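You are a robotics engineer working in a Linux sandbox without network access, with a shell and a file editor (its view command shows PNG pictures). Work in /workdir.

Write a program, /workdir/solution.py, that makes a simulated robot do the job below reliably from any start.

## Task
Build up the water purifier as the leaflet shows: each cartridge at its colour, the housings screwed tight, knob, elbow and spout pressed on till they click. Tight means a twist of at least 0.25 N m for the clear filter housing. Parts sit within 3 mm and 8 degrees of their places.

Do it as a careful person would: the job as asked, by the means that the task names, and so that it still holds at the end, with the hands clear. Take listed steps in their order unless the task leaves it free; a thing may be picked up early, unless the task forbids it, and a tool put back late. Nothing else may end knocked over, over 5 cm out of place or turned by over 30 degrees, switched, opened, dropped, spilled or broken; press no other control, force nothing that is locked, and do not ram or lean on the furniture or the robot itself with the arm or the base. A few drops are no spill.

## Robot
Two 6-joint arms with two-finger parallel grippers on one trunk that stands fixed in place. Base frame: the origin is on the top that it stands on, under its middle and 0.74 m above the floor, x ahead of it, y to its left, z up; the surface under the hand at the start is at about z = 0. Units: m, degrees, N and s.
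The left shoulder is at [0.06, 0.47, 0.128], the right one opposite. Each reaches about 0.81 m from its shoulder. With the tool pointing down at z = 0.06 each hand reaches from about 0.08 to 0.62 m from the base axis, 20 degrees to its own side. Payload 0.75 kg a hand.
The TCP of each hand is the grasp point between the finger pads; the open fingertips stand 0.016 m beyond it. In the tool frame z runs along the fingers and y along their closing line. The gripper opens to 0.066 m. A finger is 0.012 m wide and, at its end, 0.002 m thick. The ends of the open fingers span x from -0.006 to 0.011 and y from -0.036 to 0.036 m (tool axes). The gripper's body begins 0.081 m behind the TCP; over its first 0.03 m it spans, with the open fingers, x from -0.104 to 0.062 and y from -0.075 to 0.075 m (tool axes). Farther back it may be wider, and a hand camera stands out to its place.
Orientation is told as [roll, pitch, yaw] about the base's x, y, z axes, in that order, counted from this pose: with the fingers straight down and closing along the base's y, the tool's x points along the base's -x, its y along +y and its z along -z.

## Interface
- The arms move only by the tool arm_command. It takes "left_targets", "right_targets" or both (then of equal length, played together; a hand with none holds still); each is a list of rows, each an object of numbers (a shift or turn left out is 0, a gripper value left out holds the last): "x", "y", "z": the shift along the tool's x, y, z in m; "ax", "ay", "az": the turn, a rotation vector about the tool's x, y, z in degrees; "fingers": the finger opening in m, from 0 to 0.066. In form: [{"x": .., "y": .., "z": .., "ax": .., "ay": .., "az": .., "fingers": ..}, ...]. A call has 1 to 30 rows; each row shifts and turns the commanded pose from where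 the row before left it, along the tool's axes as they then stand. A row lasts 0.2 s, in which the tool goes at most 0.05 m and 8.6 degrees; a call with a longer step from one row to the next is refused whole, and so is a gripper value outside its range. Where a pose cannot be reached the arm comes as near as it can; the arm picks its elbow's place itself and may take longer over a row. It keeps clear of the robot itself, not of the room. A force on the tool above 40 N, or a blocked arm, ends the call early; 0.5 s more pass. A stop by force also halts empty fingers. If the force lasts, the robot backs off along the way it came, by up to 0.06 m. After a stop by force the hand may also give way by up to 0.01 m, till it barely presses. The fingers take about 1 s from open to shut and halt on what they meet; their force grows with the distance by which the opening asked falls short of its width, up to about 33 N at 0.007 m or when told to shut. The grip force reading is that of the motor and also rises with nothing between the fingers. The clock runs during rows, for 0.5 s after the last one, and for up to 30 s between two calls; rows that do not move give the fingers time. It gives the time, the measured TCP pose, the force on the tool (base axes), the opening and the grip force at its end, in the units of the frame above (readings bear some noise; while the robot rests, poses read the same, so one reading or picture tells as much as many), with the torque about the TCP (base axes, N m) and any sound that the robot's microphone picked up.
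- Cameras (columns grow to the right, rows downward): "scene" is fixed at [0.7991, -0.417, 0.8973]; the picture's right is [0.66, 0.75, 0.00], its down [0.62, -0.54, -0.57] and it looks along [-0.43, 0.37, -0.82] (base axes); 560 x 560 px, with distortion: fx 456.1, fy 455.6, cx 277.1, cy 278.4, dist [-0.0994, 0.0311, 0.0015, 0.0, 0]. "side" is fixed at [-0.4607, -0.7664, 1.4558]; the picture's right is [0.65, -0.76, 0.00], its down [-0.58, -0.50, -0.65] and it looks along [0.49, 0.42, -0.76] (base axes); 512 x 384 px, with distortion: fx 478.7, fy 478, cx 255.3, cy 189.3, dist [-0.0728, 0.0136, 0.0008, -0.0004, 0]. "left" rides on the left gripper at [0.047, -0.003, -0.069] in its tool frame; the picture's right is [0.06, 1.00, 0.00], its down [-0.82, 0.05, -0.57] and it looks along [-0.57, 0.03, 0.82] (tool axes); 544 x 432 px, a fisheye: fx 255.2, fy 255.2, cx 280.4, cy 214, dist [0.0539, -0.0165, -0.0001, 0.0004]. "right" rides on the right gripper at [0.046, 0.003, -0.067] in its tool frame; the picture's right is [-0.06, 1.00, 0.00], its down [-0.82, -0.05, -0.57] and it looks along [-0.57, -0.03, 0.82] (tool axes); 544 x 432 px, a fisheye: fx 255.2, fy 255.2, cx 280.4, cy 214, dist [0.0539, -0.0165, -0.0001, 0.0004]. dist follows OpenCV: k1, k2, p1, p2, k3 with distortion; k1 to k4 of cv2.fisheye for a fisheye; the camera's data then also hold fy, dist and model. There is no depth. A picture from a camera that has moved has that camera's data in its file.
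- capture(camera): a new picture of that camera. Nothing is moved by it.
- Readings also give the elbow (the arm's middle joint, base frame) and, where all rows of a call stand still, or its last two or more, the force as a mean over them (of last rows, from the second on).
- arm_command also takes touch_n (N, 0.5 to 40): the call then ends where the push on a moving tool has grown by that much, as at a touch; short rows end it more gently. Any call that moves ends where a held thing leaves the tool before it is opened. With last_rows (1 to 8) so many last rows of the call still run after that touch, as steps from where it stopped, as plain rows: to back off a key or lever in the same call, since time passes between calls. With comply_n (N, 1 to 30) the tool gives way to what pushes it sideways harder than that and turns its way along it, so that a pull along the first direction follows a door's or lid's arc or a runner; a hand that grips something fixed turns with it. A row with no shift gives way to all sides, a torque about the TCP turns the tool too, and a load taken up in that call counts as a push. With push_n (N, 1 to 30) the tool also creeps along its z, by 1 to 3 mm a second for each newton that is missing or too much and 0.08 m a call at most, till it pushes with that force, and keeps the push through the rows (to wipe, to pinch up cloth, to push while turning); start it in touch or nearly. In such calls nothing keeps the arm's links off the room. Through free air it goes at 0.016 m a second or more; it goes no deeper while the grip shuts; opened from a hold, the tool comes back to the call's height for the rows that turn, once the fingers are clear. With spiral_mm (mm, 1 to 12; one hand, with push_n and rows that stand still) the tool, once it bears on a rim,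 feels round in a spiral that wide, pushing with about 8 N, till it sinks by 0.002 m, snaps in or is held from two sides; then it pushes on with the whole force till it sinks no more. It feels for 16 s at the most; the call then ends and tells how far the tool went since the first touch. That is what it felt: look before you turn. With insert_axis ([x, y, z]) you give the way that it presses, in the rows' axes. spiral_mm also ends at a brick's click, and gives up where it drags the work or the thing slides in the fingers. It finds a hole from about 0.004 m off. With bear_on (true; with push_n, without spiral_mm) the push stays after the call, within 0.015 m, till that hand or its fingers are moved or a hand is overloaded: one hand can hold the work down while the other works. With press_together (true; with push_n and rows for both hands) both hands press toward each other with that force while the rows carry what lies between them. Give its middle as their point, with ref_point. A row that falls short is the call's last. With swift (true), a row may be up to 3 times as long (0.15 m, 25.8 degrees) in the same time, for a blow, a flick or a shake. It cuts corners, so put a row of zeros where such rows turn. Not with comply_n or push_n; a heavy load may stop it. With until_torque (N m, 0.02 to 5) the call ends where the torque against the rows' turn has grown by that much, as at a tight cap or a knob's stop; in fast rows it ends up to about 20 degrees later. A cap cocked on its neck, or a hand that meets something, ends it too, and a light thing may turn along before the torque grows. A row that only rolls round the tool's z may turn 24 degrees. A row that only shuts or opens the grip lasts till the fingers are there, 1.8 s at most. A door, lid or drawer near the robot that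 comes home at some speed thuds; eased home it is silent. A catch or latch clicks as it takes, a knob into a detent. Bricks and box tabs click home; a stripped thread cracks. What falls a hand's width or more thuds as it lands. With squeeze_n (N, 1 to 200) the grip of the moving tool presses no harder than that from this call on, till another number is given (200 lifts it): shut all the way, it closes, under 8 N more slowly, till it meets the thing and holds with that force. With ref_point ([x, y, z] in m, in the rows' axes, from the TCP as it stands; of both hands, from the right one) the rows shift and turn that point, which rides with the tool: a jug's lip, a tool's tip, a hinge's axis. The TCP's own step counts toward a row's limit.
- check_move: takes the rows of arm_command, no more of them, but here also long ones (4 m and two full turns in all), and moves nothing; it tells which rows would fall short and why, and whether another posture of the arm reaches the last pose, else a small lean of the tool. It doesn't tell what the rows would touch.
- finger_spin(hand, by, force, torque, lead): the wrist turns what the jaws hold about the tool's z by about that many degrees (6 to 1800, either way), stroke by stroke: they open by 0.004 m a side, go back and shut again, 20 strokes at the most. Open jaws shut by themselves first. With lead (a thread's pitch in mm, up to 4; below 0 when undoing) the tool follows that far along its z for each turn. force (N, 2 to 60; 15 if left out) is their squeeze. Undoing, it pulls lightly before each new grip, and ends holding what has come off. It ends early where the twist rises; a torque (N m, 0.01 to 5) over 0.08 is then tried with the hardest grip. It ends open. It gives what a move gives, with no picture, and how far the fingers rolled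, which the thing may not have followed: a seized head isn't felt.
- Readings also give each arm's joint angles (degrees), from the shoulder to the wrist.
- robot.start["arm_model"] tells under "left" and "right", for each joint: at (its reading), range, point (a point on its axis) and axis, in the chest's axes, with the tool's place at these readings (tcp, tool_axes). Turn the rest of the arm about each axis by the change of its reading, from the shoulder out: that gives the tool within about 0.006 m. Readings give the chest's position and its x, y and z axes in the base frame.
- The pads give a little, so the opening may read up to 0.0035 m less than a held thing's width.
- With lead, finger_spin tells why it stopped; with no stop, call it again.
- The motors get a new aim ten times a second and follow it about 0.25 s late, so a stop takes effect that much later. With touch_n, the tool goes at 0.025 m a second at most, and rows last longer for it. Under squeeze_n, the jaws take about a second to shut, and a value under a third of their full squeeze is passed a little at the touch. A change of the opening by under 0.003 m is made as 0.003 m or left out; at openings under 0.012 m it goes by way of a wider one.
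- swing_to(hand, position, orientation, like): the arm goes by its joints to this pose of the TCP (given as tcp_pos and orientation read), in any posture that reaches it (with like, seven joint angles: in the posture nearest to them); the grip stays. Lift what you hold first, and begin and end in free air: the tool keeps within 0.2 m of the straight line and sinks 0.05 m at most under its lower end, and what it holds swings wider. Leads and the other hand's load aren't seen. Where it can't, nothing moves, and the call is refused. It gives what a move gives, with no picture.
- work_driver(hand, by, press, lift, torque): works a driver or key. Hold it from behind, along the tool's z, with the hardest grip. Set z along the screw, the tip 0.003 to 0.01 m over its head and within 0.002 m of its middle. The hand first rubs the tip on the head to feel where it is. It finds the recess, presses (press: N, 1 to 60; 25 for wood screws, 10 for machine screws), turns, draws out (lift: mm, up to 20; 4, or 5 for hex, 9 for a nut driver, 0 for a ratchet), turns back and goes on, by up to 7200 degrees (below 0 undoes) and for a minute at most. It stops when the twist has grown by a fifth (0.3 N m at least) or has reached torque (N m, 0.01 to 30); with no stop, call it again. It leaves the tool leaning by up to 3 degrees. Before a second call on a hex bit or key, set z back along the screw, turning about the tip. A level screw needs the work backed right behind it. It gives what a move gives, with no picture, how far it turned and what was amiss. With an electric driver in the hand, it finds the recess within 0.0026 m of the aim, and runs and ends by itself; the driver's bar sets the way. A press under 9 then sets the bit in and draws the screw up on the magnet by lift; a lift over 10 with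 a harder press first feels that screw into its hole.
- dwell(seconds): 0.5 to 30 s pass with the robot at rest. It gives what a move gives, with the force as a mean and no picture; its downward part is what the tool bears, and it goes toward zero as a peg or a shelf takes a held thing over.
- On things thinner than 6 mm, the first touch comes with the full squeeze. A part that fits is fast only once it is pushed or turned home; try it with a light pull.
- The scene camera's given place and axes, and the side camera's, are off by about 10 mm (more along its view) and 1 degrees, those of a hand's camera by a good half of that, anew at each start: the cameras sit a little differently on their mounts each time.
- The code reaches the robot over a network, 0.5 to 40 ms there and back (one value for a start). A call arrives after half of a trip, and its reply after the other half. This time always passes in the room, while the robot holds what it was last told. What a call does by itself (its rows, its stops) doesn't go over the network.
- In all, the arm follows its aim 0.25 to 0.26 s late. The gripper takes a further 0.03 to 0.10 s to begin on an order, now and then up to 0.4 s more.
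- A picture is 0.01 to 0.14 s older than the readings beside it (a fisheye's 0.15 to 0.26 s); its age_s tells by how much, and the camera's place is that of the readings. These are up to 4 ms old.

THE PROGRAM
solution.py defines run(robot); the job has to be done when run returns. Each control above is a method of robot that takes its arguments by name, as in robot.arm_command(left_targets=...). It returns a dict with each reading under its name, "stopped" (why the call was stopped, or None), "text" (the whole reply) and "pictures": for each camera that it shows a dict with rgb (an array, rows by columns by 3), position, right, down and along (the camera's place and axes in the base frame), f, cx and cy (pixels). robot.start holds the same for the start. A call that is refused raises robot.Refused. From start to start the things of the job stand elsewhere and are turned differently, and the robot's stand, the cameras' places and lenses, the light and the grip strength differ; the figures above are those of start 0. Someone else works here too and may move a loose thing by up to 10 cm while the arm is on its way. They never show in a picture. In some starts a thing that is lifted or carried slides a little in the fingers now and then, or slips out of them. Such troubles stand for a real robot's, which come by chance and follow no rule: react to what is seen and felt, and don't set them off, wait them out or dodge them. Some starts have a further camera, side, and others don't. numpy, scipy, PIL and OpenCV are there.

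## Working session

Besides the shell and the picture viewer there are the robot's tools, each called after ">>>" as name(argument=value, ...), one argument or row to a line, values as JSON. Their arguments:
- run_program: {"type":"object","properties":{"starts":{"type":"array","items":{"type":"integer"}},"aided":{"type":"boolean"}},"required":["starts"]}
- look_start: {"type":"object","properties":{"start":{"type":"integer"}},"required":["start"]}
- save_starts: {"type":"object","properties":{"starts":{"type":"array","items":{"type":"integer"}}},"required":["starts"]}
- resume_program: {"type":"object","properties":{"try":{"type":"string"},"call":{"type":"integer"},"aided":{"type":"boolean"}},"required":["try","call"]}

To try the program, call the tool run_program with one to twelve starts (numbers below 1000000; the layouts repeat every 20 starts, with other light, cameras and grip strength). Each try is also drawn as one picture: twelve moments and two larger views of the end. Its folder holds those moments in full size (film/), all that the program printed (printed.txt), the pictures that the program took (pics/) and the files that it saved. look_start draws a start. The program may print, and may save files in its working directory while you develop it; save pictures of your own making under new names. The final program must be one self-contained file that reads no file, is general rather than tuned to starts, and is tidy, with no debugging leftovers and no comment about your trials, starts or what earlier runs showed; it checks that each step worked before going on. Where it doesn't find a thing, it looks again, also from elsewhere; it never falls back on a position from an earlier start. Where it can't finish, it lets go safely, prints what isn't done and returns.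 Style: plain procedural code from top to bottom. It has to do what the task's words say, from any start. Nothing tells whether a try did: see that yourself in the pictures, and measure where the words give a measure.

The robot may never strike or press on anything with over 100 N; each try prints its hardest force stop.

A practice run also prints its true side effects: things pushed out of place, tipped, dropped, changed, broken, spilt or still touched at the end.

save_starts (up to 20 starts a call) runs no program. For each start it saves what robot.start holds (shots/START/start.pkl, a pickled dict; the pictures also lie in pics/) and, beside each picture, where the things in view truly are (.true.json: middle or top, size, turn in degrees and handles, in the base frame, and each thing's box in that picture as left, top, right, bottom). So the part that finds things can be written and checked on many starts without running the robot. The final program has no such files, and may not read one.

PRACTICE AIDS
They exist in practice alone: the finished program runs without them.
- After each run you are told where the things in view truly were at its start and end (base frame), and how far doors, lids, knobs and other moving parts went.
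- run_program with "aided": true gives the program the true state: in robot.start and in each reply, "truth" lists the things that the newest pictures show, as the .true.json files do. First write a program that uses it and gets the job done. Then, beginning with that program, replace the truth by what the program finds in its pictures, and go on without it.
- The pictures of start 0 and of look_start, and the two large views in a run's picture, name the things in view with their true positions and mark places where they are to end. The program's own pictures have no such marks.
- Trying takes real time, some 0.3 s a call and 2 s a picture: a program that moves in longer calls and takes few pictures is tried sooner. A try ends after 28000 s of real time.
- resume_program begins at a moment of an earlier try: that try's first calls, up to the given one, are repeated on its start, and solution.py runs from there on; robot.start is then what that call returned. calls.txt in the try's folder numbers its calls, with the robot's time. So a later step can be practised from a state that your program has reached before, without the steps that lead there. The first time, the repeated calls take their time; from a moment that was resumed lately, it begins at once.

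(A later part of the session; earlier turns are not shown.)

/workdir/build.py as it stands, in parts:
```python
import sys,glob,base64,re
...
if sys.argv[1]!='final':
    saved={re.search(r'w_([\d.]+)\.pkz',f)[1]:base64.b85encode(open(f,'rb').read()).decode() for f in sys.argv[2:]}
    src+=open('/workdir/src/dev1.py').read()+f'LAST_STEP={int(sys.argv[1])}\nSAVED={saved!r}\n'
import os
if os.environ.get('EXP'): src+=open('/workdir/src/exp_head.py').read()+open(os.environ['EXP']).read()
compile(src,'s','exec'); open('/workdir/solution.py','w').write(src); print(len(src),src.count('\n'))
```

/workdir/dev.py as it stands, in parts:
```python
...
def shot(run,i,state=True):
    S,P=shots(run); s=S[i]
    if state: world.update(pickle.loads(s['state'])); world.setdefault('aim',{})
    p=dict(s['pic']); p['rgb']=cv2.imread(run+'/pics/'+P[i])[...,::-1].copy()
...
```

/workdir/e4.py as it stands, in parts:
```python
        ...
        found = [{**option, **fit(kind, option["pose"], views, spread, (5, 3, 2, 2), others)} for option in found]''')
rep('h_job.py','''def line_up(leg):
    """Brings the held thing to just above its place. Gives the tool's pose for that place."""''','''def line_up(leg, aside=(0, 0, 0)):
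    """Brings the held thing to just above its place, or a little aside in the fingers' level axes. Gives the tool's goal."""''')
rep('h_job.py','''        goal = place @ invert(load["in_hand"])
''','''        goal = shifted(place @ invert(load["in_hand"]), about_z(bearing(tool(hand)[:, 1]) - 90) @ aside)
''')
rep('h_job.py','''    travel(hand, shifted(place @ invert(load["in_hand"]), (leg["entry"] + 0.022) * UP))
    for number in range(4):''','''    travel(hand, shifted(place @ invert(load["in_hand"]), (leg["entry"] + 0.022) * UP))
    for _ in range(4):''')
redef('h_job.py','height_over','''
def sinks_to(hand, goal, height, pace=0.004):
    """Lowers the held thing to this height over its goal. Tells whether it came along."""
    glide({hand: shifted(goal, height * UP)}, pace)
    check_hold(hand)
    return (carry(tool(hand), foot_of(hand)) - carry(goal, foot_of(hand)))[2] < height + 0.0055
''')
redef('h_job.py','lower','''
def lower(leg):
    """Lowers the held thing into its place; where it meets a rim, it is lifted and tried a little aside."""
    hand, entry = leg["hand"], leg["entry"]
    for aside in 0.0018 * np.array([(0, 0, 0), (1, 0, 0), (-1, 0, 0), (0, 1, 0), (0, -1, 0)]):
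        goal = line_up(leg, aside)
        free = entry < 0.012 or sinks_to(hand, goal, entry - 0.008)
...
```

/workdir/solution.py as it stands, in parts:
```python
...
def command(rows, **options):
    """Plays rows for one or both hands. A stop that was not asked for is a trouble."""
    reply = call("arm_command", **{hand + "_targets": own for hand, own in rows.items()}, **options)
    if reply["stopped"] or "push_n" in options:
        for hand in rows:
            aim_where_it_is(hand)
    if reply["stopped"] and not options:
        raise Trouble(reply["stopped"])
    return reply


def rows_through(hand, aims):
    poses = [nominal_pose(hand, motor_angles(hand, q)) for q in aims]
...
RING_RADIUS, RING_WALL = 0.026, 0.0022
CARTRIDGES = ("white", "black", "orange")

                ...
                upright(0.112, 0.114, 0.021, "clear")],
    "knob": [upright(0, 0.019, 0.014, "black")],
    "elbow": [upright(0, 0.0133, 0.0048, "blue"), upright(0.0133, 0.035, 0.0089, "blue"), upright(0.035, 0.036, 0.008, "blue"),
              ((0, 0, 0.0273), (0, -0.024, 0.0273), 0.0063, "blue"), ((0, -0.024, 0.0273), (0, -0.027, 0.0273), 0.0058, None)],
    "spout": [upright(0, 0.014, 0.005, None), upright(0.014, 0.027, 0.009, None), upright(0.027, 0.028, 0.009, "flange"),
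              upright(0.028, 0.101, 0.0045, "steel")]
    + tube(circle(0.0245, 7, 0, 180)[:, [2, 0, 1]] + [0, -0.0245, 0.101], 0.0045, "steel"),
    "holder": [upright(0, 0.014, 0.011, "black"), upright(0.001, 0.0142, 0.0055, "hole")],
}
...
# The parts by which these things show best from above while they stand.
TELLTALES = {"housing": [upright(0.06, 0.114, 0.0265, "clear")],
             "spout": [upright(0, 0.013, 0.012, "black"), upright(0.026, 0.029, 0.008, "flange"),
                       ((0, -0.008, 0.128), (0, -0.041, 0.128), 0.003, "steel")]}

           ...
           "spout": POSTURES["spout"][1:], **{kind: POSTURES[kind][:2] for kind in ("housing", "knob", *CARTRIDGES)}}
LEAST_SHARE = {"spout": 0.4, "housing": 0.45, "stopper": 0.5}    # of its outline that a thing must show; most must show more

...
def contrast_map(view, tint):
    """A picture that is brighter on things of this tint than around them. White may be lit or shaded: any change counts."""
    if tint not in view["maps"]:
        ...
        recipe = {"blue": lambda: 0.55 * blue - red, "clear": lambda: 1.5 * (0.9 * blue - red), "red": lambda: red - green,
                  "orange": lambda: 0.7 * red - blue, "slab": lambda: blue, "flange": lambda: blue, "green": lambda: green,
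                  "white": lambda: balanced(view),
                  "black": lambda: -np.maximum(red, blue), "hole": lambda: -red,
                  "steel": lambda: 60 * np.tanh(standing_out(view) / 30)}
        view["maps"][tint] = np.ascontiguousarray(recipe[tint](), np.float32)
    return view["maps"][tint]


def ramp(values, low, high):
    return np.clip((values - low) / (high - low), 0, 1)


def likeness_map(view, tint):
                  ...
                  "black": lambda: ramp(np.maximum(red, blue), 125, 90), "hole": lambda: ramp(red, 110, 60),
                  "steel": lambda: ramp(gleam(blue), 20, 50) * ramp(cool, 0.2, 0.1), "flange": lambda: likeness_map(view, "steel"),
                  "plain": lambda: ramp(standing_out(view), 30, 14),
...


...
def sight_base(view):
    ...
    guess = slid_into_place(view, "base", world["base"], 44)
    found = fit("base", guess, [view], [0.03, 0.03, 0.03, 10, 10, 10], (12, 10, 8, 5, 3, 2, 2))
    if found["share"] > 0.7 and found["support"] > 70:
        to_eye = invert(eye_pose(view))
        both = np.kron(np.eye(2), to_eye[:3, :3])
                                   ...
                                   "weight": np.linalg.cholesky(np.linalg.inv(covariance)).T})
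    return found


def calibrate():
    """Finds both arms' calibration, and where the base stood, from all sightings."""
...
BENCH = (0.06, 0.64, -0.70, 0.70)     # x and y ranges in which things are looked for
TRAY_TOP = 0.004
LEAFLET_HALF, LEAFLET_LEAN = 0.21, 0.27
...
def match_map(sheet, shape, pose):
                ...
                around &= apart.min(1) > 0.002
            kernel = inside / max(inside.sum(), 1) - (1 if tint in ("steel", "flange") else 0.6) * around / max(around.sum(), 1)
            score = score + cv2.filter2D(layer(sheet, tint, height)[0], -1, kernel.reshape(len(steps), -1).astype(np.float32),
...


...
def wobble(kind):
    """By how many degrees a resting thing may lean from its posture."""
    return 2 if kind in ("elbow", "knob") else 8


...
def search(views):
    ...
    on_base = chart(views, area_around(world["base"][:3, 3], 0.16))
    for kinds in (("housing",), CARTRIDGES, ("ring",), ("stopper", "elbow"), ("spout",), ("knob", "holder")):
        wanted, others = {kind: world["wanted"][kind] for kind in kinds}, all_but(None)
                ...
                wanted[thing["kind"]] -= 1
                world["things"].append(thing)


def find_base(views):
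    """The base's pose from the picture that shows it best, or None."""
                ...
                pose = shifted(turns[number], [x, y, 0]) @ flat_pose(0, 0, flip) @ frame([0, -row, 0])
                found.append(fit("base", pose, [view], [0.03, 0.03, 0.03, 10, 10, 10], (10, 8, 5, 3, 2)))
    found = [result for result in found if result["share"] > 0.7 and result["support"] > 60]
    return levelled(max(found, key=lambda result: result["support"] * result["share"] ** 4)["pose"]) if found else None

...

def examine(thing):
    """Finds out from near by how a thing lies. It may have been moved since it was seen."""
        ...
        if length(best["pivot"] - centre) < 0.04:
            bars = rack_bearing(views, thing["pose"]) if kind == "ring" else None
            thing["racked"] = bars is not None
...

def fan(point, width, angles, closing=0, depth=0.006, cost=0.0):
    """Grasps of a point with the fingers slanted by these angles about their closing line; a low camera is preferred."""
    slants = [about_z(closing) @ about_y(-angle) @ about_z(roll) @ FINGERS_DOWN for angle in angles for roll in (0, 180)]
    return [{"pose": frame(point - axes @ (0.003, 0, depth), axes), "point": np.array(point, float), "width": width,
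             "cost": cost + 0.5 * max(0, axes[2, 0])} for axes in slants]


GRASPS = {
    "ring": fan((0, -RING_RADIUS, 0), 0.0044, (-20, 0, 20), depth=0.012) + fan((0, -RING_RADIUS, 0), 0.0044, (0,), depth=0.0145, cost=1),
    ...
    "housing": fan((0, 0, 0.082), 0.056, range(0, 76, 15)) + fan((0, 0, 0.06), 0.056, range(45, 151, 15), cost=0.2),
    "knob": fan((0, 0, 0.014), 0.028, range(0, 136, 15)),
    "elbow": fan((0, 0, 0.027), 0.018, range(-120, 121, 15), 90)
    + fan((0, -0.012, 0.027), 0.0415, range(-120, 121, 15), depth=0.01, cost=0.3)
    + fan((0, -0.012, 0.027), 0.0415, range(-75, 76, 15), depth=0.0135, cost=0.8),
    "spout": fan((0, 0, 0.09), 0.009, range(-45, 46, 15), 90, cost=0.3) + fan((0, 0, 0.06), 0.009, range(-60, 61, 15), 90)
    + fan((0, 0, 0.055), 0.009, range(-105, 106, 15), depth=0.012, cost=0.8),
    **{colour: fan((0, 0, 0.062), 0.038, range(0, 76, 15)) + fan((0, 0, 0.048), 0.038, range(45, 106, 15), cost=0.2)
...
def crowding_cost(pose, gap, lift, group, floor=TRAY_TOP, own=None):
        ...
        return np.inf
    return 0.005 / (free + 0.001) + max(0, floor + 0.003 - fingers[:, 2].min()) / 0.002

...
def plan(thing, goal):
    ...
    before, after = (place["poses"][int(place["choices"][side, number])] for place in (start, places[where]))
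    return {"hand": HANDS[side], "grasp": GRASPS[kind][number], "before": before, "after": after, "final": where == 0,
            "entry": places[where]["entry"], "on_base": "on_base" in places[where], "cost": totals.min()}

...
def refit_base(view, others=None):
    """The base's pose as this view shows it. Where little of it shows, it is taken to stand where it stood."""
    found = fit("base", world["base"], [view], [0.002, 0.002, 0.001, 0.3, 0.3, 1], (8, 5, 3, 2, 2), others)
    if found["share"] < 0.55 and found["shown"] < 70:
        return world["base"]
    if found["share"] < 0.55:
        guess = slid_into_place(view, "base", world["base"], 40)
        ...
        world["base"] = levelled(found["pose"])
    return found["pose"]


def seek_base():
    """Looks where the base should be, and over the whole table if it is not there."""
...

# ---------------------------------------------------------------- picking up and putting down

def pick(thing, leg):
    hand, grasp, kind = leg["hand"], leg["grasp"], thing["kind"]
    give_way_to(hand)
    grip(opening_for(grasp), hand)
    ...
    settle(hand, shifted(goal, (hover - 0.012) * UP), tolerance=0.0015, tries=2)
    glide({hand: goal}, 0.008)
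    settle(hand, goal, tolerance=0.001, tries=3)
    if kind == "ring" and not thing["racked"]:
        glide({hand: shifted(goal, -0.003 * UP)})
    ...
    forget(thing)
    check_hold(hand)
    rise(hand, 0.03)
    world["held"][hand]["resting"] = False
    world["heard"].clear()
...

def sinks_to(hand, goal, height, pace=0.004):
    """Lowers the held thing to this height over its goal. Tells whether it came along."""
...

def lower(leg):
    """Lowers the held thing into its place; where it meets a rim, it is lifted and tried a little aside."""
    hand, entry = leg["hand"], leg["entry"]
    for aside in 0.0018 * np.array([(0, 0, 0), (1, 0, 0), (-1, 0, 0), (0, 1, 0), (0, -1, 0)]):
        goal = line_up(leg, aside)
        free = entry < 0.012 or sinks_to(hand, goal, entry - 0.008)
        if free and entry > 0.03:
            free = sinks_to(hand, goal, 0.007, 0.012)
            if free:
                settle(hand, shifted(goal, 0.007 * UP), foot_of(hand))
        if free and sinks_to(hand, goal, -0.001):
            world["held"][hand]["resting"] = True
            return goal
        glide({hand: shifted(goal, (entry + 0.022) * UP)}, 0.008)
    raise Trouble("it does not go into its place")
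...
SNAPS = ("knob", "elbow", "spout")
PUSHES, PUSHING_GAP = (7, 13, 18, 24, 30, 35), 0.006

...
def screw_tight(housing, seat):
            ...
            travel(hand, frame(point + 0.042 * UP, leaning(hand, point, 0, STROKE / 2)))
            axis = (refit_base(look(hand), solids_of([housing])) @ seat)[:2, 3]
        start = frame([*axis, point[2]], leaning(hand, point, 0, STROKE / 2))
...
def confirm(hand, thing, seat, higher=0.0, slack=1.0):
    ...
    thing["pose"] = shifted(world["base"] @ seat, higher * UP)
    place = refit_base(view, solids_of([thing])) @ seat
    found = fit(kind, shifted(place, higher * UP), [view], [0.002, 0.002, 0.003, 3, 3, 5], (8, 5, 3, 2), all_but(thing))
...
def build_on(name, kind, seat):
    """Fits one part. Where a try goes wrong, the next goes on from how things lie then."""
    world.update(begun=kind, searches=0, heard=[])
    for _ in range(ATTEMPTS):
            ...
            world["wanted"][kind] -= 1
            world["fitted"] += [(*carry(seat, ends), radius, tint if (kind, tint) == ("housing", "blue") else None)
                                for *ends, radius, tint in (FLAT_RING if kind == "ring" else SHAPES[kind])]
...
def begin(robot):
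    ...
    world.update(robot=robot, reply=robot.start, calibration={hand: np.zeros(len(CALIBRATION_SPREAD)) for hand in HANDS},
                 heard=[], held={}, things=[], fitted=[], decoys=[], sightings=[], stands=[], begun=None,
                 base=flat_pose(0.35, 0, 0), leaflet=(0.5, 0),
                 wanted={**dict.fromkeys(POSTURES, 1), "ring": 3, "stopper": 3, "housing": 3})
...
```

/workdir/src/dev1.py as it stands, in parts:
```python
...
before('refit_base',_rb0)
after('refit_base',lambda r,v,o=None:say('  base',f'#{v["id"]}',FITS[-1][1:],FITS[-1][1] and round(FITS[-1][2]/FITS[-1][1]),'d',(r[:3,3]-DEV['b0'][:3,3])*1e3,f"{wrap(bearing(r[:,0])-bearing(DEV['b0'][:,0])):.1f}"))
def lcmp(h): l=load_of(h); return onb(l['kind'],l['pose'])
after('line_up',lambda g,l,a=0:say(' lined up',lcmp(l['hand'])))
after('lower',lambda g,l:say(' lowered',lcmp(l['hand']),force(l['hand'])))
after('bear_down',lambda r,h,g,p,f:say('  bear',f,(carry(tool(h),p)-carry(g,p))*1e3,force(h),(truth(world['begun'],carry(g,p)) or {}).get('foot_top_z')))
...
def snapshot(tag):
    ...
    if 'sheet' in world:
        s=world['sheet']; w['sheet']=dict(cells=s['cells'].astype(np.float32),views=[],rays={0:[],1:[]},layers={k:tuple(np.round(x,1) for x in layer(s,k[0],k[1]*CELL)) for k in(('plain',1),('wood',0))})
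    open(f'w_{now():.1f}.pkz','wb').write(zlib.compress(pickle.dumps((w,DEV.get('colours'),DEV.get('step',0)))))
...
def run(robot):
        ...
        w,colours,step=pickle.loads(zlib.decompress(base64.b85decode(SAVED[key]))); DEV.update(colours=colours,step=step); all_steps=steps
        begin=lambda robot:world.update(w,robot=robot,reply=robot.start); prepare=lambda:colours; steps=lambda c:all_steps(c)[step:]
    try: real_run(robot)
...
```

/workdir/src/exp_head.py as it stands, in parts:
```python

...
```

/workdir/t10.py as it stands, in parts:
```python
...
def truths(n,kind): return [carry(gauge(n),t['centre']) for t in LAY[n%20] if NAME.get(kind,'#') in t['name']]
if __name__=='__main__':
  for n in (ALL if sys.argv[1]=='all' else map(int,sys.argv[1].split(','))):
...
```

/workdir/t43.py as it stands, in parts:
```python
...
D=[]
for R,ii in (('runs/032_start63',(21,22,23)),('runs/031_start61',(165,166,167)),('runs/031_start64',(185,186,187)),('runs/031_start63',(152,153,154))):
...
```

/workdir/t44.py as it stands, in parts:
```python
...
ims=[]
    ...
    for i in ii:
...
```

```bash
cd /workdir && cp -r src src_bak_031 && cat ed.py && cat > e1.py <<'E'
from ed import *
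A,B,C,D,Ee,F,G,H=[f'src/{n}.py' for n in 'a_arm b_shapes c_eye d_find e_room f_plan g_base h_job'.split()]
# --- moving
rep(A,'''    reply = call("arm_command", **{hand + "_targets": own for hand, own in rows.items()}, **options)
    if reply["stopped"] or "push_n" in options:
        for hand in rows:
            aim_where_it_is(hand)
    if reply["stopped"] and not options:
        raise Trouble(reply["stopped"])
    return reply''','''    try:
        reply = call("arm_command", **{hand + "_targets": own for hand, own in rows.items()}, **options)
    except world["robot"].Refused as refusal:
        raise Trouble(refusal)
    if reply["stopped"]:
        for hand in rows:
            aim_where_it_is(hand)
        if not options:
            raise Trouble(reply["stopped"])
    return reply''')
redef(A,'play','''def play(paths, pace=0.03):
    """Leads the aims of one or both arms through lists of joint angles, in rows no longer than the pace."""
    aims, total = {hand: [world["aim"][hand]] for hand in paths}, 0
    for goals in zip(*paths.values()):
        eighths = np.vstack([rows_through(hand, np.linspace(aims[hand][-1], goal, 9)) for hand, goal in zip(paths, goals)])
        count = 1 + int(8 * max(length(eighths[:, :3]).max() / pace, length(eighths[:, 3:]).max() / 6.5))
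        total += count
        for hand, goal in zip(paths, goals):
            aims[hand] += list(np.linspace(aims[hand][-1], goal, count + 1)[1:])
    for first in range(0, total, 30):
        command({hand: [dict(zip(("x", "y", "z", "ax", "ay", "az"), row)) for row in rows_through(hand, own[first:first + 31]).tolist()]
                 for hand, own in aims.items()})
        world["aim"].update({hand: own[min(first + 30, total)] for hand, own in aims.items()})
''')
# --- shapes
rep(B,'''    "knob": [upright(0, 0.019, 0.014, "black")],''','''    "knob": [upright(0, 0.017, 0.014, "black"), upright(0.017, 0.019, 0.012, "black")],''')
rep(B,'''    "spout": [upright(0, 0.014, 0.005, None), upright(0.014, 0.027, 0.009, None), upright(0.027, 0.028, 0.009, "flange"),
              upright(0.028, 0.101, 0.0045, "steel")]
    + tube(circle(0.0245, 7, 0, 180)[:, [2, 0, 1]] + [0, -0.0245, 0.101], 0.0045, "steel"),
    "holder": [upright(0, 0.014, 0.011, "black"), upright(0.001, 0.0142, 0.0055, "hole")],''','''    "spout": [upright(0, 0.013, 0.005, "collar"), upright(0.013, 0.028, 0.009, "collar"), upright(0.028, 0.029, 0.009, "steel")]
    + tube([(0, -y, z) for y, z in NECK], 0.0047, "steel"),
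    "holder": [upright(0, 0.014, 0.011, "white"), upright(0.001, 0.0142, 0.0055, "hole")],''')
rep(B,'''CARTRIDGES = (''','''NECK = [(0, 0.029), (0, 0.1042), (0.0029, 0.1149), (0.0107, 0.1226), (0.0213, 0.1255), (0.0372, 0.1255), (0.045, 0.1223),
        (0.0482, 0.1145), (0.0482, 0.099)]
CARTRIDGES = (''')
rep(B,'''             "spout": [upright(0, 0.013, 0.012, "black"), upright(0.026, 0.029, 0.008, "flange"),
                       ((0, -0.008, 0.128), (0, -0.041, 0.128), 0.003, "steel")]}''','''             "spout": [upright(0, 0.013, 0.012, "black"), upright(0.026, 0.029, 0.008, "collar"),
                       ((0, -0.008, 0.128), (0, -0.041, 0.128), 0.003, "steel")],
             "holder": SHAPES["holder"][1:]}''')
rep(B,'{"spout": 0.4, "housing"','{"housing"')
# --- eye
rep(C,'''"slab": lambda: blue, "flange": lambda: blue, "green": lambda: green,
                  "white": lambda: balanced(view),
                  "black": lambda: -np.maximum(red, blue), "hole": lambda: -red,
                  "steel": lambda: 60 * np.tanh(standing_out(view) / 30)}
        view["maps"][tint] = np.ascontiguousarray(recipe[tint](), np.float32)''','''"slab": lambda: blue, "green": lambda: green,
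                  "black": lambda: -np.maximum(red, blue), "hole": lambda: -red}
        view["maps"][tint] = np.ascontiguousarray(recipe[tint]()) if tint in recipe else balanced(view)''')
rep(C,'White may be lit or shaded: any change counts.','For white and steel any change of colour counts.')
rep(C,'"flange": lambda: likeness_map','"collar": lambda: likeness_map')
rep(C,'''def ramp(values''','''def drop_maps(views):
    for view in views:
        view["maps"].clear()


def ramp(values''')
rep(C,'''(12, 10, 8, 5, 3, 2, 2))
''','''(12, 10, 8, 5, 3, 2, 2))
    drop_maps([view])
''')
# --- find
rep(D,'("steel", "flange")','("steel", "collar")')
rep(D,'("knob", "holder")):','("knob",)):')
rep(D,'''                world["things"].append(thing)
''','''                world["things"].append(thing)
        drop_maps(views)
        world["sheet"]["layers"].clear()
''')
rep(D,'''(10, 8, 5, 3, 2)))
    found = [''','''(10, 8, 5, 3, 2)))
        drop_maps([view])
    found = [''')
rep(D,'("elbow", "knob") else 8','("elbow", "knob", "holder") else 8')
# --- room
rep(Ee,'''            bars = rack_bearing(''','''            note_clutter(sheet, thing)
            bars = rack_bearing(''')
rep(Ee,'''def examine(thing):''','''def note_clutter(sheet, thing):
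    """Notes what else is near a thing: empty holders, and spots such as a tray's rim that are not bare."""
    centre = centre_of(thing)
    cells = np.dstack([sheet["cells"], np.full(sheet["cells"].shape[:2], RIM_TOP)])[layer(sheet, "plain", RIM_TOP)[1] < 0.3]
    world["clutter"] = cells[(length(cells - centre) < 0.08) & (distances(cells, solids_of([thing])).min(1) > 0.003)]
    for holder in candidates(sheet, "holder", 1, all_but(None)):
        if holder["share"] > 0.75 and holder["merit"] > 0.35 and not overlaps("holder", holder["pose"], all_but(None)):
            world["things"].append(holder)


def examine(thing):''')
rep(D,'TRAY_TOP = 0.004','TRAY_TOP, RIM_TOP = 0.004, 0.008')
# --- plan
rep(F,'''    """Grasps of a point with the fingers slanted by these angles about their closing line; a low camera is preferred."""
    slants = [about_z(closing) @ about_y(-angle) @ about_z(roll) @ FINGERS_DOWN for angle in angles for roll in (0, 180)]
    return [{"pose": frame(point - axes @ (0.003, 0, depth), axes), "point": np.array(point, float), "width": width,
             "cost": cost + 0.5 * max(0, axes[2, 0])} for axes in slants]''','''    """Grasps of a point with the fingers slanted by these angles about their closing line; a low camera is preferred."""
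    slants = [spin(closing) @ about_y(-angle) @ about_z(roll) @ FINGERS_DOWN for angle in angles for roll in rolls]
    return [{"pose": frame(point - axes @ (0.003, 0, depth), axes), "point": np.array(point, float), "width": width,
             "cost": cost + 0.5 * max(0, axes[2, 0])} for axes in slants]''')
rep(F,'closing=0, depth=0.006, cost=0.0):','closing=(0, 0, 0), depth=0.006, cost=0.0, rolls=(0, 180)):')
rep(F,'''GRASPS = {''','''ALONG_X, ALONG_Z = (0, 0, 90), (90, 0, 0)    # turns that bring the closing line from a thing's y to its other axes
GRASPS = {''')
rep(F,'''    "knob": fan((0, 0, 0.014), 0.028, range(0, 136, 15)),
    "elbow": fan((0, 0, 0.027), 0.018, range(-120, 121, 15), 90)''','''    "knob": fan((0, 0, 0.015), 0.028, range(0, 136, 15)) + fan((0, 0, 0.015), 0.028, (0, 15), depth=0.012, cost=1),
    "elbow": fan((0, 0, 0.027), 0.018, range(-120, 121, 15), ALONG_X)
    + fan((0, -0.019, 0.027), 0.0126, (-105, -90, -75, 75, 90, 105), ALONG_Z, depth=0.011, cost=1)''')
rep(F,'''    "spout": fan((0, 0, 0.09), 0.009, range(-45, 46, 15), 90, cost=0.3) + fan((0, 0, 0.06), 0.009, range(-60, 61, 15), 90)
''','''    "spout": fan((0, 0, 0.06), 0.009, range(-60, 61, 15), ALONG_X, rolls=[180])
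    + fan((0, 0, 0.06), 0.009, range(-60, 61, 15), ALONG_X, cost=1.5, rolls=[0])
    + fan((0, 0, 0.09), 0.009, range(-45, 46, 15), ALONG_X, cost=2)
''')
rep(F,'''    return 0.005 / (free + 0.001) + max(0, floor + 0.003 - fingers[:, 2].min()) / 0.002''','''    snags = np.sum(length(np.vstack([world["clutter"], *world["bumps"]])[:, None] - fingers[:36]).min(1) < 0.004)
    return 0.005 / (free + 0.001) + max(0, floor + 0.003 - fingers[:, 2].min()) / 0.002 + 0.12 * snags''')
# --- base
rep(G,'''    """The base's pose as this view shows it. Where little of it shows, it is taken to stand where it stood."""''','''    """Fits the base anew to this view. Where little of it shows, it is taken to stand where it stood."""''')
rep(G,'''        return world["base"]
''','''        return {"pose": world["base"], "support": 0}
''')
rep(G,'''    return found["pose"]


def seek''','''    return found


def seek''')
# --- job
rep(H,'axis = (refit_base(look(hand), solids_of([housing])) @ seat)','axis = (refit_base(look(hand), solids_of([housing]))["pose"] @ seat)')
rep(H,'place = refit_base(view, solids_of([thing])) @ seat','place = refit_base(view, solids_of([thing]))["pose"] @ seat')
rep(H,'''    glide({hand: goal}, 0.008)
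    settle(hand, goal, tolerance=0.001, tries=3)
''','''    world["bumps"].append(carry(goal, finger_points(round(finger_gap(hand), 3))[:12]))
    glide({hand: goal}, 0.008)
    for leeway in (0.007, 0.005, 0.004, 0.003):
        if tool(hand)[2, 3] - goal[2, 3] > leeway:
            raise Trouble("something is in the fingers' way")
        settle(hand, goal, tolerance=0.001, tries=int(leeway > 0.003))
''')
rep(H,'''    check_hold(hand)
    rise(hand, 0.03)''','''    check_hold(hand)
    world["bumps"].pop()
    rise(hand, 0.03)''')
redef(H,'line_up','''def line_up(leg):
    """Brings the held thing to just above its place, as the best view of the base shows that. Gives the tool's goal."""
    hand, load, place = leg["hand"], world["held"][leg["hand"]], leg["after"]
    sightings = []
    travel(hand, shifted(place @ invert(load["in_hand"]), (leg["entry"] + 0.022) * UP))
    for _ in range(4):
        view = look(hand)
        check_hold(hand)
        refit_load(hand, view)
        if "seat" in leg:
            sightings.append(refit_base(view, solids_of([load_of(hand)])))
            place = max(reversed(sightings), key=lambda found: min(found["support"], 60))["pose"] @ leg["seat"]
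        goal = place @ invert(load["in_hand"])
        above = shifted(goal, (leg["entry"] + 0.005) * UP)
        missing = length(carry(above, foot_of(hand)) - carry(tool(hand), foot_of(hand)))
        if missing > 0.003:
            glide({hand: above}, 0.008)
        settle(hand, above, foot_of(hand))
        if missing < 0.003 or "seat" not in leg:
            break
    return goal
''')
rep(F,'''    return {"hand": HANDS[side], "grasp": GRASPS[kind][number], "before": before, "after": after, "final": where == 0,
            "entry": places[where]["entry"], "on_base": "on_base" in places[where], "cost": totals.min()}''','''    leg = {"hand": HANDS[side], "grasp": GRASPS[kind][number], "before": before, "after": after, "final": where == 0,
           "entry": places[where]["entry"], "cost": totals.min()}
    return {**leg, "seat": invert(world["base"]) @ after} if "on_base" in places[where] else leg''')
redef(H,'sinks_to','''def height_over(hand, goal):
    return (carry(tool(hand), foot_of(hand)) - carry(goal, foot_of(hand)))[2]


def sinks_to(hand, goal, height, pace=0.004):
    """Lowers the held thing to this height over its goal. Tells whether it came along."""
    glide({hand: shifted(goal, height * UP)}, pace)
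    check_hold(hand)
    return height_over(hand, goal) < height + 0.0055


def feel_down(hand, goal, wanted):
    """Lowers the held thing in short steps, till it is under the wanted height or meets something. Gives its height."""
    height = height_over(hand, goal)
    for step in range(12):
        settle(hand, shifted(goal, (height - 0.0035) * UP), foot_of(hand), tries=1)
        before, height = height, height_over(hand, goal)
        if height < wanted or (step and before - height < 0.001):
            break
    return height


def find_opening(hand, goal, entry, count):
    """Feels for the opening at several spots around the goal. Gives the goal under the spot where the thing went in, or None."""
    rim = entry + 0.002
    for aside in SPOTS[:count]:
        aim = shifted(goal, about_z(bearing(goal[:, 1]) - 90) @ aside)
        settle(hand, shifted(aim, (rim + 0.003) * UP), foot_of(hand), 0.0005)
        height = feel_down(hand, aim, entry - 0.0065)
        check_hold(hand)
        if height < entry - 0.0065:
            return aim
        rim = max(height, entry - 0.002)
        settle(hand, shifted(tool(hand), (rim + 0.004 - height) * UP), foot_of(hand), 0.001, 2)
    return None
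''')
redef(H,'lower','''def lower(leg):
    """Lowers the held thing into its place. Gives the tool's goal."""
    hand, entry = leg["hand"], leg["entry"]
    for count in (7, len(SPOTS)):
        goal = line_up(leg)
        way_in = find_opening(hand, goal, entry, count) if entry > 0.012 else goal
        if way_in is not None and entry > 0.03:
            way_in = find_opening(hand, goal, 0.002, count) if sinks_to(hand, way_in, 0.007, 0.012) else None
        if way_in is not None and sinks_to(hand, way_in, -0.001):
            world["held"][hand]["resting"] = True
            return way_in
        glide({hand: shifted(goal, (entry + 0.022) * UP)}, 0.008)
    raise Trouble("it does not go into its place")
'''.replace('''            way_in = find_opening(hand, goal, 0.002, count) if sinks_to(hand, way_in, 0.007, 0.012) else None
        if way_in''','''            if sinks_to(hand, way_in, 0.007, 0.012):
                settle(hand, shifted(goal, 0.007 * UP), foot_of(hand))
            way_in = goal if height_over(hand, goal) < 0.0125 else None
        if way_in'''))
rep(H,'''# ---------------------------------------------------------------- picking up and putting down
''','''# ---------------------------------------------------------------- picking up and putting down

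SPOTS = np.vstack([np.zeros(3), circle(0.0022, 7)[[0, 3, 1, 4, 2, 5]], circle(0.0038, 6, 30, 330)])

''')
rep(H,'''sightings=[], stands=[], begun=None,''','''sightings=[], stands=[], begun=None,
                 clutter=np.zeros((0, 3)), bumps=[],''')
rep(H,'world.update(begun=kind, searches=0, heard=[])','world.update(begun=kind, searches=0, heard=[], bumps=[])')
rep(H,'tint if (kind, tint) == ("housing", "blue") else None)','tint if (kind, tint) in LANDMARKS else None)')
rep(H,'''PUSHES, PUSHING_GAP''','''LANDMARKS = (("housing", "blue"), ("knob", "black"))    # fitted parts that help to see where the base is
PUSHES, PUSHING_GAP''')
rep('src/dev1.py',"(r[:3,3]-DEV['b0'][:3,3])*1e3,f\"{wrap(bearing(r[:,0])","(r['pose'][:3,3]-DEV['b0'][:3,3])*1e3,f\"{wrap(bearing(r['pose'][:,0])")
rep('src/dev1.py',"after('lower',","""after('feel_down',lambda r,h,g,w:say('  felt',f'{r*1e3:.1f} wanted {w*1e3:.1f}',(carry(tool(h),foot_of(h))-carry(g,foot_of(h)))[:2]*1e3,force(h)) if r>=w else None)
after('note_clutter',lambda r,s,t:say('  holders',[(centre_of(t)*1e3).round().tolist() for t in world['things'] if t['kind']=='holder']) if t['kind'] in SNAPS else None)
after('lower',""")
rep('src/dev1.py',"begin=lambda robot:world.update(w,robot=robot,reply=robot.start)","begin=lambda robot:world.update({'clutter':np.zeros((0,3)),**w},robot=robot,reply=robot.start)")
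rep('src/dev1.py',"for k in(('plain',1),('wood',0))})","for k in(('plain',1),('wood',0))}); drop_maps(s['views'])")
rep('src/exp_head.py',"world.update(w,robot","world.update({'clutter':np.zeros((0,3)),'bumps':[],**w},robot")
rep('dev.py',"world.setdefault('aim',{})","world.setdefault('aim',{}); world.setdefault('clutter',np.zeros((0,3))); world.setdefault('bumps',[])")
E
python3 e1.py && python3 build.py final && python3 - <<'E'
exec(open('/workdir/solution.py').read())
print([ (g['pose'][:3,0].round(2),g['pose'][:3,2].round(2)) for g in fan((0,0,.06),.009,(0,),ALONG_X,rolls=[180])])
print([ (g['pose'][:3,1].round(2),g['pose'][:3,2].round(2)) for g in fan((0,0,.06),.009,(-90,90),ALONG_Z,rolls=[180])])
print(finger_points(0.02)[:12])
E
```

```text
import sys
def rep(f,a,b,n=1):
    s=open('/workdir/src/'+f).read()
    assert s.count(a)==n,(f,a[:60],s.count(a))
    open('/workdir/src/'+f,'w').write(s.replace(a,b))
def redef(f,name,new):
    import re
    s=open('/workdir/src/'+f).read()
    m=re.search(r'^def '+name+r'\(.*?(?=^\S|\Z)',s,re.S|re.M) if False else None
    i=s.index('\ndef '+name+'(')+1
    m=re.search(r'\n\n\n|\n*\Z',s[i:])
    j=i+m.start()
    new=new.strip('\n')
    if new: s=s[:i]+new+s[j:]
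    else: s=s[:i-3]+s[j:]
    open('/workdir/src/'+f,'w').write(s)Traceback (most recent call last):
  File "/workdir/e1.py", line 4, in <module>
    rep(A,'''    reply = call("arm_command", **{hand + "_targets": own for hand, own in rows.items()}, **options)
    ~~~^^^^^^^^^^^^^^^^^^^^^^^^^^^^^^^^^^^^^^^^^^^^^^^^^^^^^^^^^^^^^^^^^^^^^^^^^^^^^^^^^^^^^^^^^^^^^^^^^^^^^^^^^^
        if reply["stopped"] or "push_n" in options:
        ^^^^^^^^^^^^^^^^^^^^^^^^^^^^^^^^^^^^^^^^^^^
    ...<12 lines>...
                raise Trouble(reply["stopped"])
                ^^^^^^^^^^^^^^^^^^^^^^^^^^^^^^^
        return reply''')
        ^^^^^^^^^^^^^^^^
  File "/workdir/ed.py", line 3, in rep
    s=open('/workdir/src/'+f).read()
      ~~~~^^^^^^^^^^^^^^^^^^^
FileNotFoundError: [Errno 2] No such file or directory: '/workdir/src/src/a_arm.py'
```

```bash
cd /workdir && sed -i "s#f'src/{n}.py'#f'{n}.py'#; s#rep('src/#rep('#; s#rep('dev.py'#rep('../dev.py'#" e1.py && python3 e1.py && python3 build.py final && python3 - <<'E'
exec(open('/workdir/solution.py').read())
print([ (g['pose'][:3,0].round(2),g['pose'][:3,2].round(2)) for g in fan((0,0,.06),.009,(0,),ALONG_X,rolls=[180])])
print([ (g['pose'][:3,1].round(2),g['pose'][:3,2].round(2)) for g in fan((0,0,.06),.009,(-90,90),ALONG_Z,rolls=[180])])
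print(finger_points(0.02)[:12])
E
cat t14.py; cat t15.py
```

```text
97877 1979
[(array([0., 1., 0.]), array([ 0.,  0., -1.]))]
[(array([-0., -0., -1.]), array([-1.,  0., -0.])), (array([-0.,  0., -1.]), array([ 1.,  0., -0.]))]
[[-0.002 -0.01   0.016]
 [-0.002  0.01   0.016]
 [-0.002 -0.012  0.016]
 [-0.002  0.012  0.016]
 [ 0.004 -0.01   0.016]
 [ 0.004  0.01   0.016]
 [ 0.004 -0.012  0.016]
 [ 0.004  0.012  0.016]
 [ 0.01  -0.01   0.016]
 [ 0.01   0.01   0.016]
 [ 0.01  -0.012  0.016]
 [ 0.01   0.012  0.016]]
from off import *
from t10 import NAME,ALL,truths
for n in (ALL if sys.argv[1]=='all' else map(int,sys.argv[1].split(','))):
    V=load(f'runs/021_start{n}'); S=[v for v in V if v['tag']=='survey']; b=LAY[n%20][0]; t=time.process_time()
    B=find_base(S); line=f"{n} base {(B[:2,3]-b['centre'][:2])*1000} {wrap(bearing(B[:,0])-b['yaw']):.0f} {time.process_time()-t:.0f}s"
    V=calibrated(f'runs/021_start{n}'); S=[v for v in V if v['tag']=='survey']
    world['leaflet']=find_leaflet(S); line+=f" leaf {world['leaflet']} {read_labels(V)}"
    world.update(decoys=[],begun=None,wanted=dict(ring=3,stopper=3,housing=3,white=1,black=1,orange=1,knob=1,elbow=1,spout=1,holder=1)); t=time.process_time()
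    search(S)
    for c in world['things']:
        d=min([length(c['pivot']-p)*1000 for p in truths(n,c['kind'])] or [0])
        if d>6 or c['merit']<.15: line+=f" {c['kind']}{c['rank']}:{c['merit']*100:.0f}!{d:.0f}"
    print(line,len(world['things']),f'{time.process_time()-t:.0f}s',flush=True)
    pickle.dump({k:world[k] for k in('things','leaflet','base','calibration','mount','wanted')},open(f'tmp/w{n}.pkl','wb'))
from off import *
from t10 import ALL
for n in (ALL if sys.argv[1]=='all' else map(int,sys.argv[1].split(','))):
    V=calibrated(f'runs/021_start{n}'); S=[v for v in V if v['tag']=='survey']; world.update(pickle.load(open(f'tmp/w{n}.pkl','rb')),decoys=[],sheet=chart(S))
    t=time.process_time(); turning,work=choose_places(); line=f"{n} from {world['base'][:2,3]} {bearing(world['base'][:,0]):.0f} turn {turning[:2]} work {work[:2,3]} {bearing(work[:,0]):.0f} |"
    for i in range(5):
        if base_apart(world['base'],work)<.005: break
        P=base_path(turning,work)
        try: H,p=plan_drag(P)
        except Trouble as e: line+=' FAIL'; break
        line+=f" {len(p)}/{len(P)-1}"+str([(round(H[h][0,3],2),round(np.degrees(np.arccos(-H[h][2,2])))) for h in HANDS]); world['base']=p[-1]
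    print(line.replace('np.float64',''),f'{time.process_time()-t:.0f}s',flush=True)
    world['base']=work; line='   '
    for name,kind,seat in steps(CARTRIDGES):
        T=[x for x in world['things'] if x['kind']==kind]
        if not T: line+=f' {kind}:none'; continue
        x=max(T,key=lambda x:x['merit']); t=time.process_time()
        if kind=='ring':
            wall=np.array([0,-RING_RADIUS,0]); offer=frame(wall+[0,0.003,BOSS_TOP+0.0055-seat[2,3]],spin([-10,0,0]))@frame(-wall); seats=[p@offer for p in turns_of(seat)]
        else:
            o=shifted(seat,UP*dict(stopper=.0045,housing=.01).get(kind,.002)); seats=turns_of(o) if kind in ROUND else [o]
        line+=f' {kind[:3]}{x["rank"]}:'
        for i in range(4):
            try: leg=plan(x,dict(poses=[work@s for s in seats],entry=dict(housing=.097,stopper=.004).get(kind,.014),on_base=True))
            except Trouble: line+='FAIL'; break
            tl=lambda p: round(np.degrees(np.arccos(-(p@leg['grasp']['pose'])[2,2])))
            line+=f"{leg['hand'][0]}{tl(leg['before'])}>{tl(leg['after'])}"+(f"({leg['cost']:.1f})" if i==0 else '')+('' if leg['final'] else 'P,' if leg['on_base'] else ',')
            if leg['final']: break
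            x['pose']=leg['after']
        if time.process_time()-t>3: line+=f'[{time.process_time()-t:.0f}s]'
        forget(x); world['fitted']+=[(*carry(seat,ends),radius,None) for *ends,radius,tint in (FLAT_RING if kind=='ring' else SHAPES[kind])]
    print(line,flush=True)
```

```bash
cd /workdir && cat > e2.py <<'E'
from ed import *
rep('h_job.py','''    for leeway in (0.007, 0.005, 0.004, 0.003):
        if tool(hand)[2, 3] - goal[2, 3] > leeway:
            raise Trouble("something is in the fingers' way")
        settle(hand, goal, tolerance=0.001, tries=int(leeway > 0.003))
''','''    if tool(hand)[2, 3] - goal[2, 3] < 0.007:
        settle(hand, goal, tolerance=0.001, tries=3)
    if tool(hand)[2, 3] - goal[2, 3] > 0.003:
        raise Trouble("something is in the fingers' way")
''')
E
python3 e2.py; cat > t46.py <<'E'
exec(open('dev.py').read())
import zlib
def snap(R,t):
    w,c,s=pickle.loads(zlib.decompress(open(f'{R}/w_{t}.pkz','rb').read())); return w
def replay_examine(R,i,kind,sheet):
    global close_views
    V=[shot(R,i),shot(R,i+1,False)]; close_views=lambda *a:V; world['sheet']=sheet
    world['things']=[t for t in world['things'] if t['kind']!='holder']
    t=[t for t in world['things'] if t['kind']==kind][0]; t0=time.process_time(); r=examine(t); tt=tru(V[0],kind,centre_of(t))
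    print(R[-2:],i,kind,r,(centre_of(t)*1e3).round(1),tt['centre'],round(t['share'],2),'clutter',len(world['clutter']),[((centre_of(h)*1e3).round().tolist(),round(h['share'],2),round(float(h['merit']),2)) for h in world['things'] if h['kind']=='holder'],f'{time.process_time()-t0:.1f}s')
    return t,V
if __name__=='__main__':
  ims=[]
  for R,i,kind,ts in (('runs/031_start66',150,'elbow',1334.2),('runs/031_start68',138,'knob',1213.9),('runs/031_start64',152,'elbow',1287.3),('runs/031_start61',151,'elbow',1350.4),('runs/031_start63',145,'elbow',1276.3),('runs/031_start63',152,'spout',1335.0),('runs/031_start61',144,'knob',1294.2),('runs/031_start64',185,'spout',1546.5)):
    t,V=replay_examine(R,i,kind,snap(R,ts)['sheet'])
    seat=[s for n,k,s in steps(CARTRIDGES) if k==kind][0]; o=shifted(seat,.001*UP); im=big(V[0],1)
    dots(im,project(V[0]['lens'],eye_pose(V[0]),world['clutter']),1,(0,0,255))
    for k in range(4):
        try: leg=plan(t,dict(poses=[world['base']@s for s in (turns_of(o) if kind in ROUND else [o])],entry=.013,on_base=True))
        except Trouble as e: print('  FAIL'); break
        g=leg['before']@leg['grasp']['pose']
        print('  ',leg['hand'],round(leg['cost'],1),leg['final'],'seat' in leg,leg['grasp']['point'],leg['grasp']['width'],'cam',leg['grasp']['pose'][:3,0].round(1),(leg['after'][:3,3]*1e3).round())
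        if k==0: dots(im,project(V[0]['lens'],eye_pose(V[0]),carry(g,finger_points(round(opening_for(leg['grasp']),3))[:12])),1,(0,255,0))
        if leg['final']: break
        t['pose']=leg['after']; world['clutter']=np.zeros((0,3))
    ims.append(im)
  sheet_of(ims,4)
E
python3 t46.py
```

```text
66 150 elbow True [ 371.2 -315.4   12.3] [0.368, -0.315, 0.012] 0.88 clutter 148 [([337.0, -300.0, 12.0], 0.92, 0.84)] 0.4s
   right 17.7 False False [ 0.    -0.019  0.027] 0.0126 cam [-0. -1.  0.] [ 271. -359.   13.]
   right 9.8 False True [ 0.    -0.012  0.027] 0.0415 cam [ 0.5 -0.  -0.9] [131. -29.  33.]
   right 1.9 True True [0.    0.    0.027] 0.018 cam [-0.  -1.  -0.3] [131. -29.  31.]
68 138 knob True [ 334.5 -397.2    8.2] [0.335, -0.398, 0.01] 0.82 clutter 565 [] 0.2s
   right 2.8 True True [0.    0.    0.015] 0.028 cam [ 1.  -0.   0.3] [249. -41.  35.]
64 152 elbow True [ 379.8 -290.9   11.8] [0.38, -0.287, 0.012] 0.88 clutter 561 [([377.0, -351.0, 12.0], 0.78, 0.68)] 0.4s
   right 9.3 False True [ 0.    -0.012  0.027] 0.0415 cam [ 0.5 -0.  -0.9] [361. -48.  33.]
   right 1.1 True True [0.    0.    0.027] 0.018 cam [-0.  -1.  -0.3] [137. -37.  31.]
61 151 elbow True [ 342.5 -429.6   12.2] [0.342, -0.429, 0.012] 0.99 clutter 220 [([332.0, -398.0, 11.0], 0.77, 0.7)] 0.4s
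   right 8.9 False True [ 0.    -0.012  0.027] 0.0415 cam [ 0.5 -0.  -0.9] [132. -33.  33.]
   right 1.3 True True [0.    0.    0.027] 0.018 cam [-0.  -1.  -0.3] [132. -33.  31.]
63 145 elbow True [ 375.2 -352.7   22.3] [0.37, -0.354, 0.022] 0.85 clutter 673 [] 0.4s
   right 0.9 True True [0.    0.    0.027] 0.018 cam [-0.  -1.  -0.3] [137. -30.  31.]
63 152 spout True [ 359.7 -258.3   73.4] [0.354, -0.26, 0.076] 0.89 clutter 254 [] 1.2s
   right 1.0 True True [0.   0.   0.06] 0.009 cam [0. 1. 0.] [360. -47.  31.]
61 144 knob True [ 256.4 -475.1   13.8] [0.257, -0.474, 0.014] 1.0 clutter 606 [] 0.2s
   right 1.1 True True [0.    0.    0.015] 0.028 cam [ 1.  -0.   0.3] [244. -43.  35.]
64 185 spout True [ 353.3 -257.7   73.4] [0.356, -0.253, 0.076] 0.89 clutter 240 [([380.0, -352.0, 12.0], 0.93, 0.8)] 1.2s
   right 1.0 True True [0.   0.   0.06] 0.009 cam [0. 1. 0.] [360. -48.  31.]
```

View /workdir/m.png

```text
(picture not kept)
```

```bash
cd /workdir && sed -i 's/world.update(decoys=\[\],begun=None/world.update(decoys=[],begun=None,clutter=np.zeros((0,3)),bumps=[]/' t14.py && cat t10.py | head -12; (timeout 550 python3 t14.py 40,43,45,46,47,48,49 > a.txt & timeout 550 python3 t14.py 51,54,55,56,58,59 > b.txt; wait); cat a.txt b.txt
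```

```text
from off import *
NAME={'ring':'ring','stopper':'stopper','housing':'housing','knob':'knob','elbow':'elbow','spout':'spout','white':'white','black':'black filter','orange':'orange'}
ALL=[40,45,46,47,48,49,51,54,55,56,58,59]
def truths(n,kind): return [carry(gauge(n),t['centre']) for t in LAY[n%20] if NAME.get(kind,'#') in t['name']]
if __name__=='__main__':
  for n in (ALL if sys.argv[1]=='all' else map(int,sys.argv[1].split(','))):
    V=calibrated(f'runs/021_start{n}'); sheet=chart([v for v in V if v['tag']=='survey']); known=[dict(kind='base',pose=world['stands'][0])]
    line=f'{n}'; t=time.process_time()
    for group in sys.argv[2].split(','):
        C=[];got=[];left={}
        for kind in group.split('+'):
            left[kind]=len(truths(n,kind)) or 1; C+=candidates(sheet,kind,left[kind],solids_of(known))
40 base [0.229 4.659] -1 7s leaf [0.558 0.034] ['white', 'black', 'orange'] 15 15s
51 base [29.385 -6.129] -4 7s leaf [0.502 0.03 ] None 15 14s
54 base [-5.664 19.062] 4 7s leaf [0.558 0.078] ['white', 'black', 'orange'] spout0:18!767 knob0:21!691 15 15s
55 base [0.261 3.521] -1 7s leaf [ 0.502 -0.022] ['white', 'black', 'orange'] 15 16s
56 base [ 11.406 -36.961] -4 7s leaf [ 0.514 -0.068] ['white', 'black', 'orange'] 15 14s
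58 base [-1.054  7.343] 1 7s leaf [0.504 0.024] ['white', 'black', 'orange'] housing1:21!12 spout0:36!6 15 15s
59 base [10.269  6.992] -0 7s leaf [ 0.502 -0.072] ['white', 'black', 'orange'] 15 16sTraceback (most recent call last):
  File "/workdir/t14.py", line 4, in <module>
    V=load(f'runs/021_start{n}'); S=[v for v in V if v['tag']=='survey']; b=LAY[n%20][0]; t=time.process_time()
  File "/workdir/off.py", line 7, in load
    S=pickle.load(open(run+'/shots.pkl','rb')); V=[]
                  ~~~~^^^^^^^^^^^^^^^^^^^^^^^
FileNotFoundError: [Errno 2] No such file or directory: 'runs/021_start43/shots.pkl'
```

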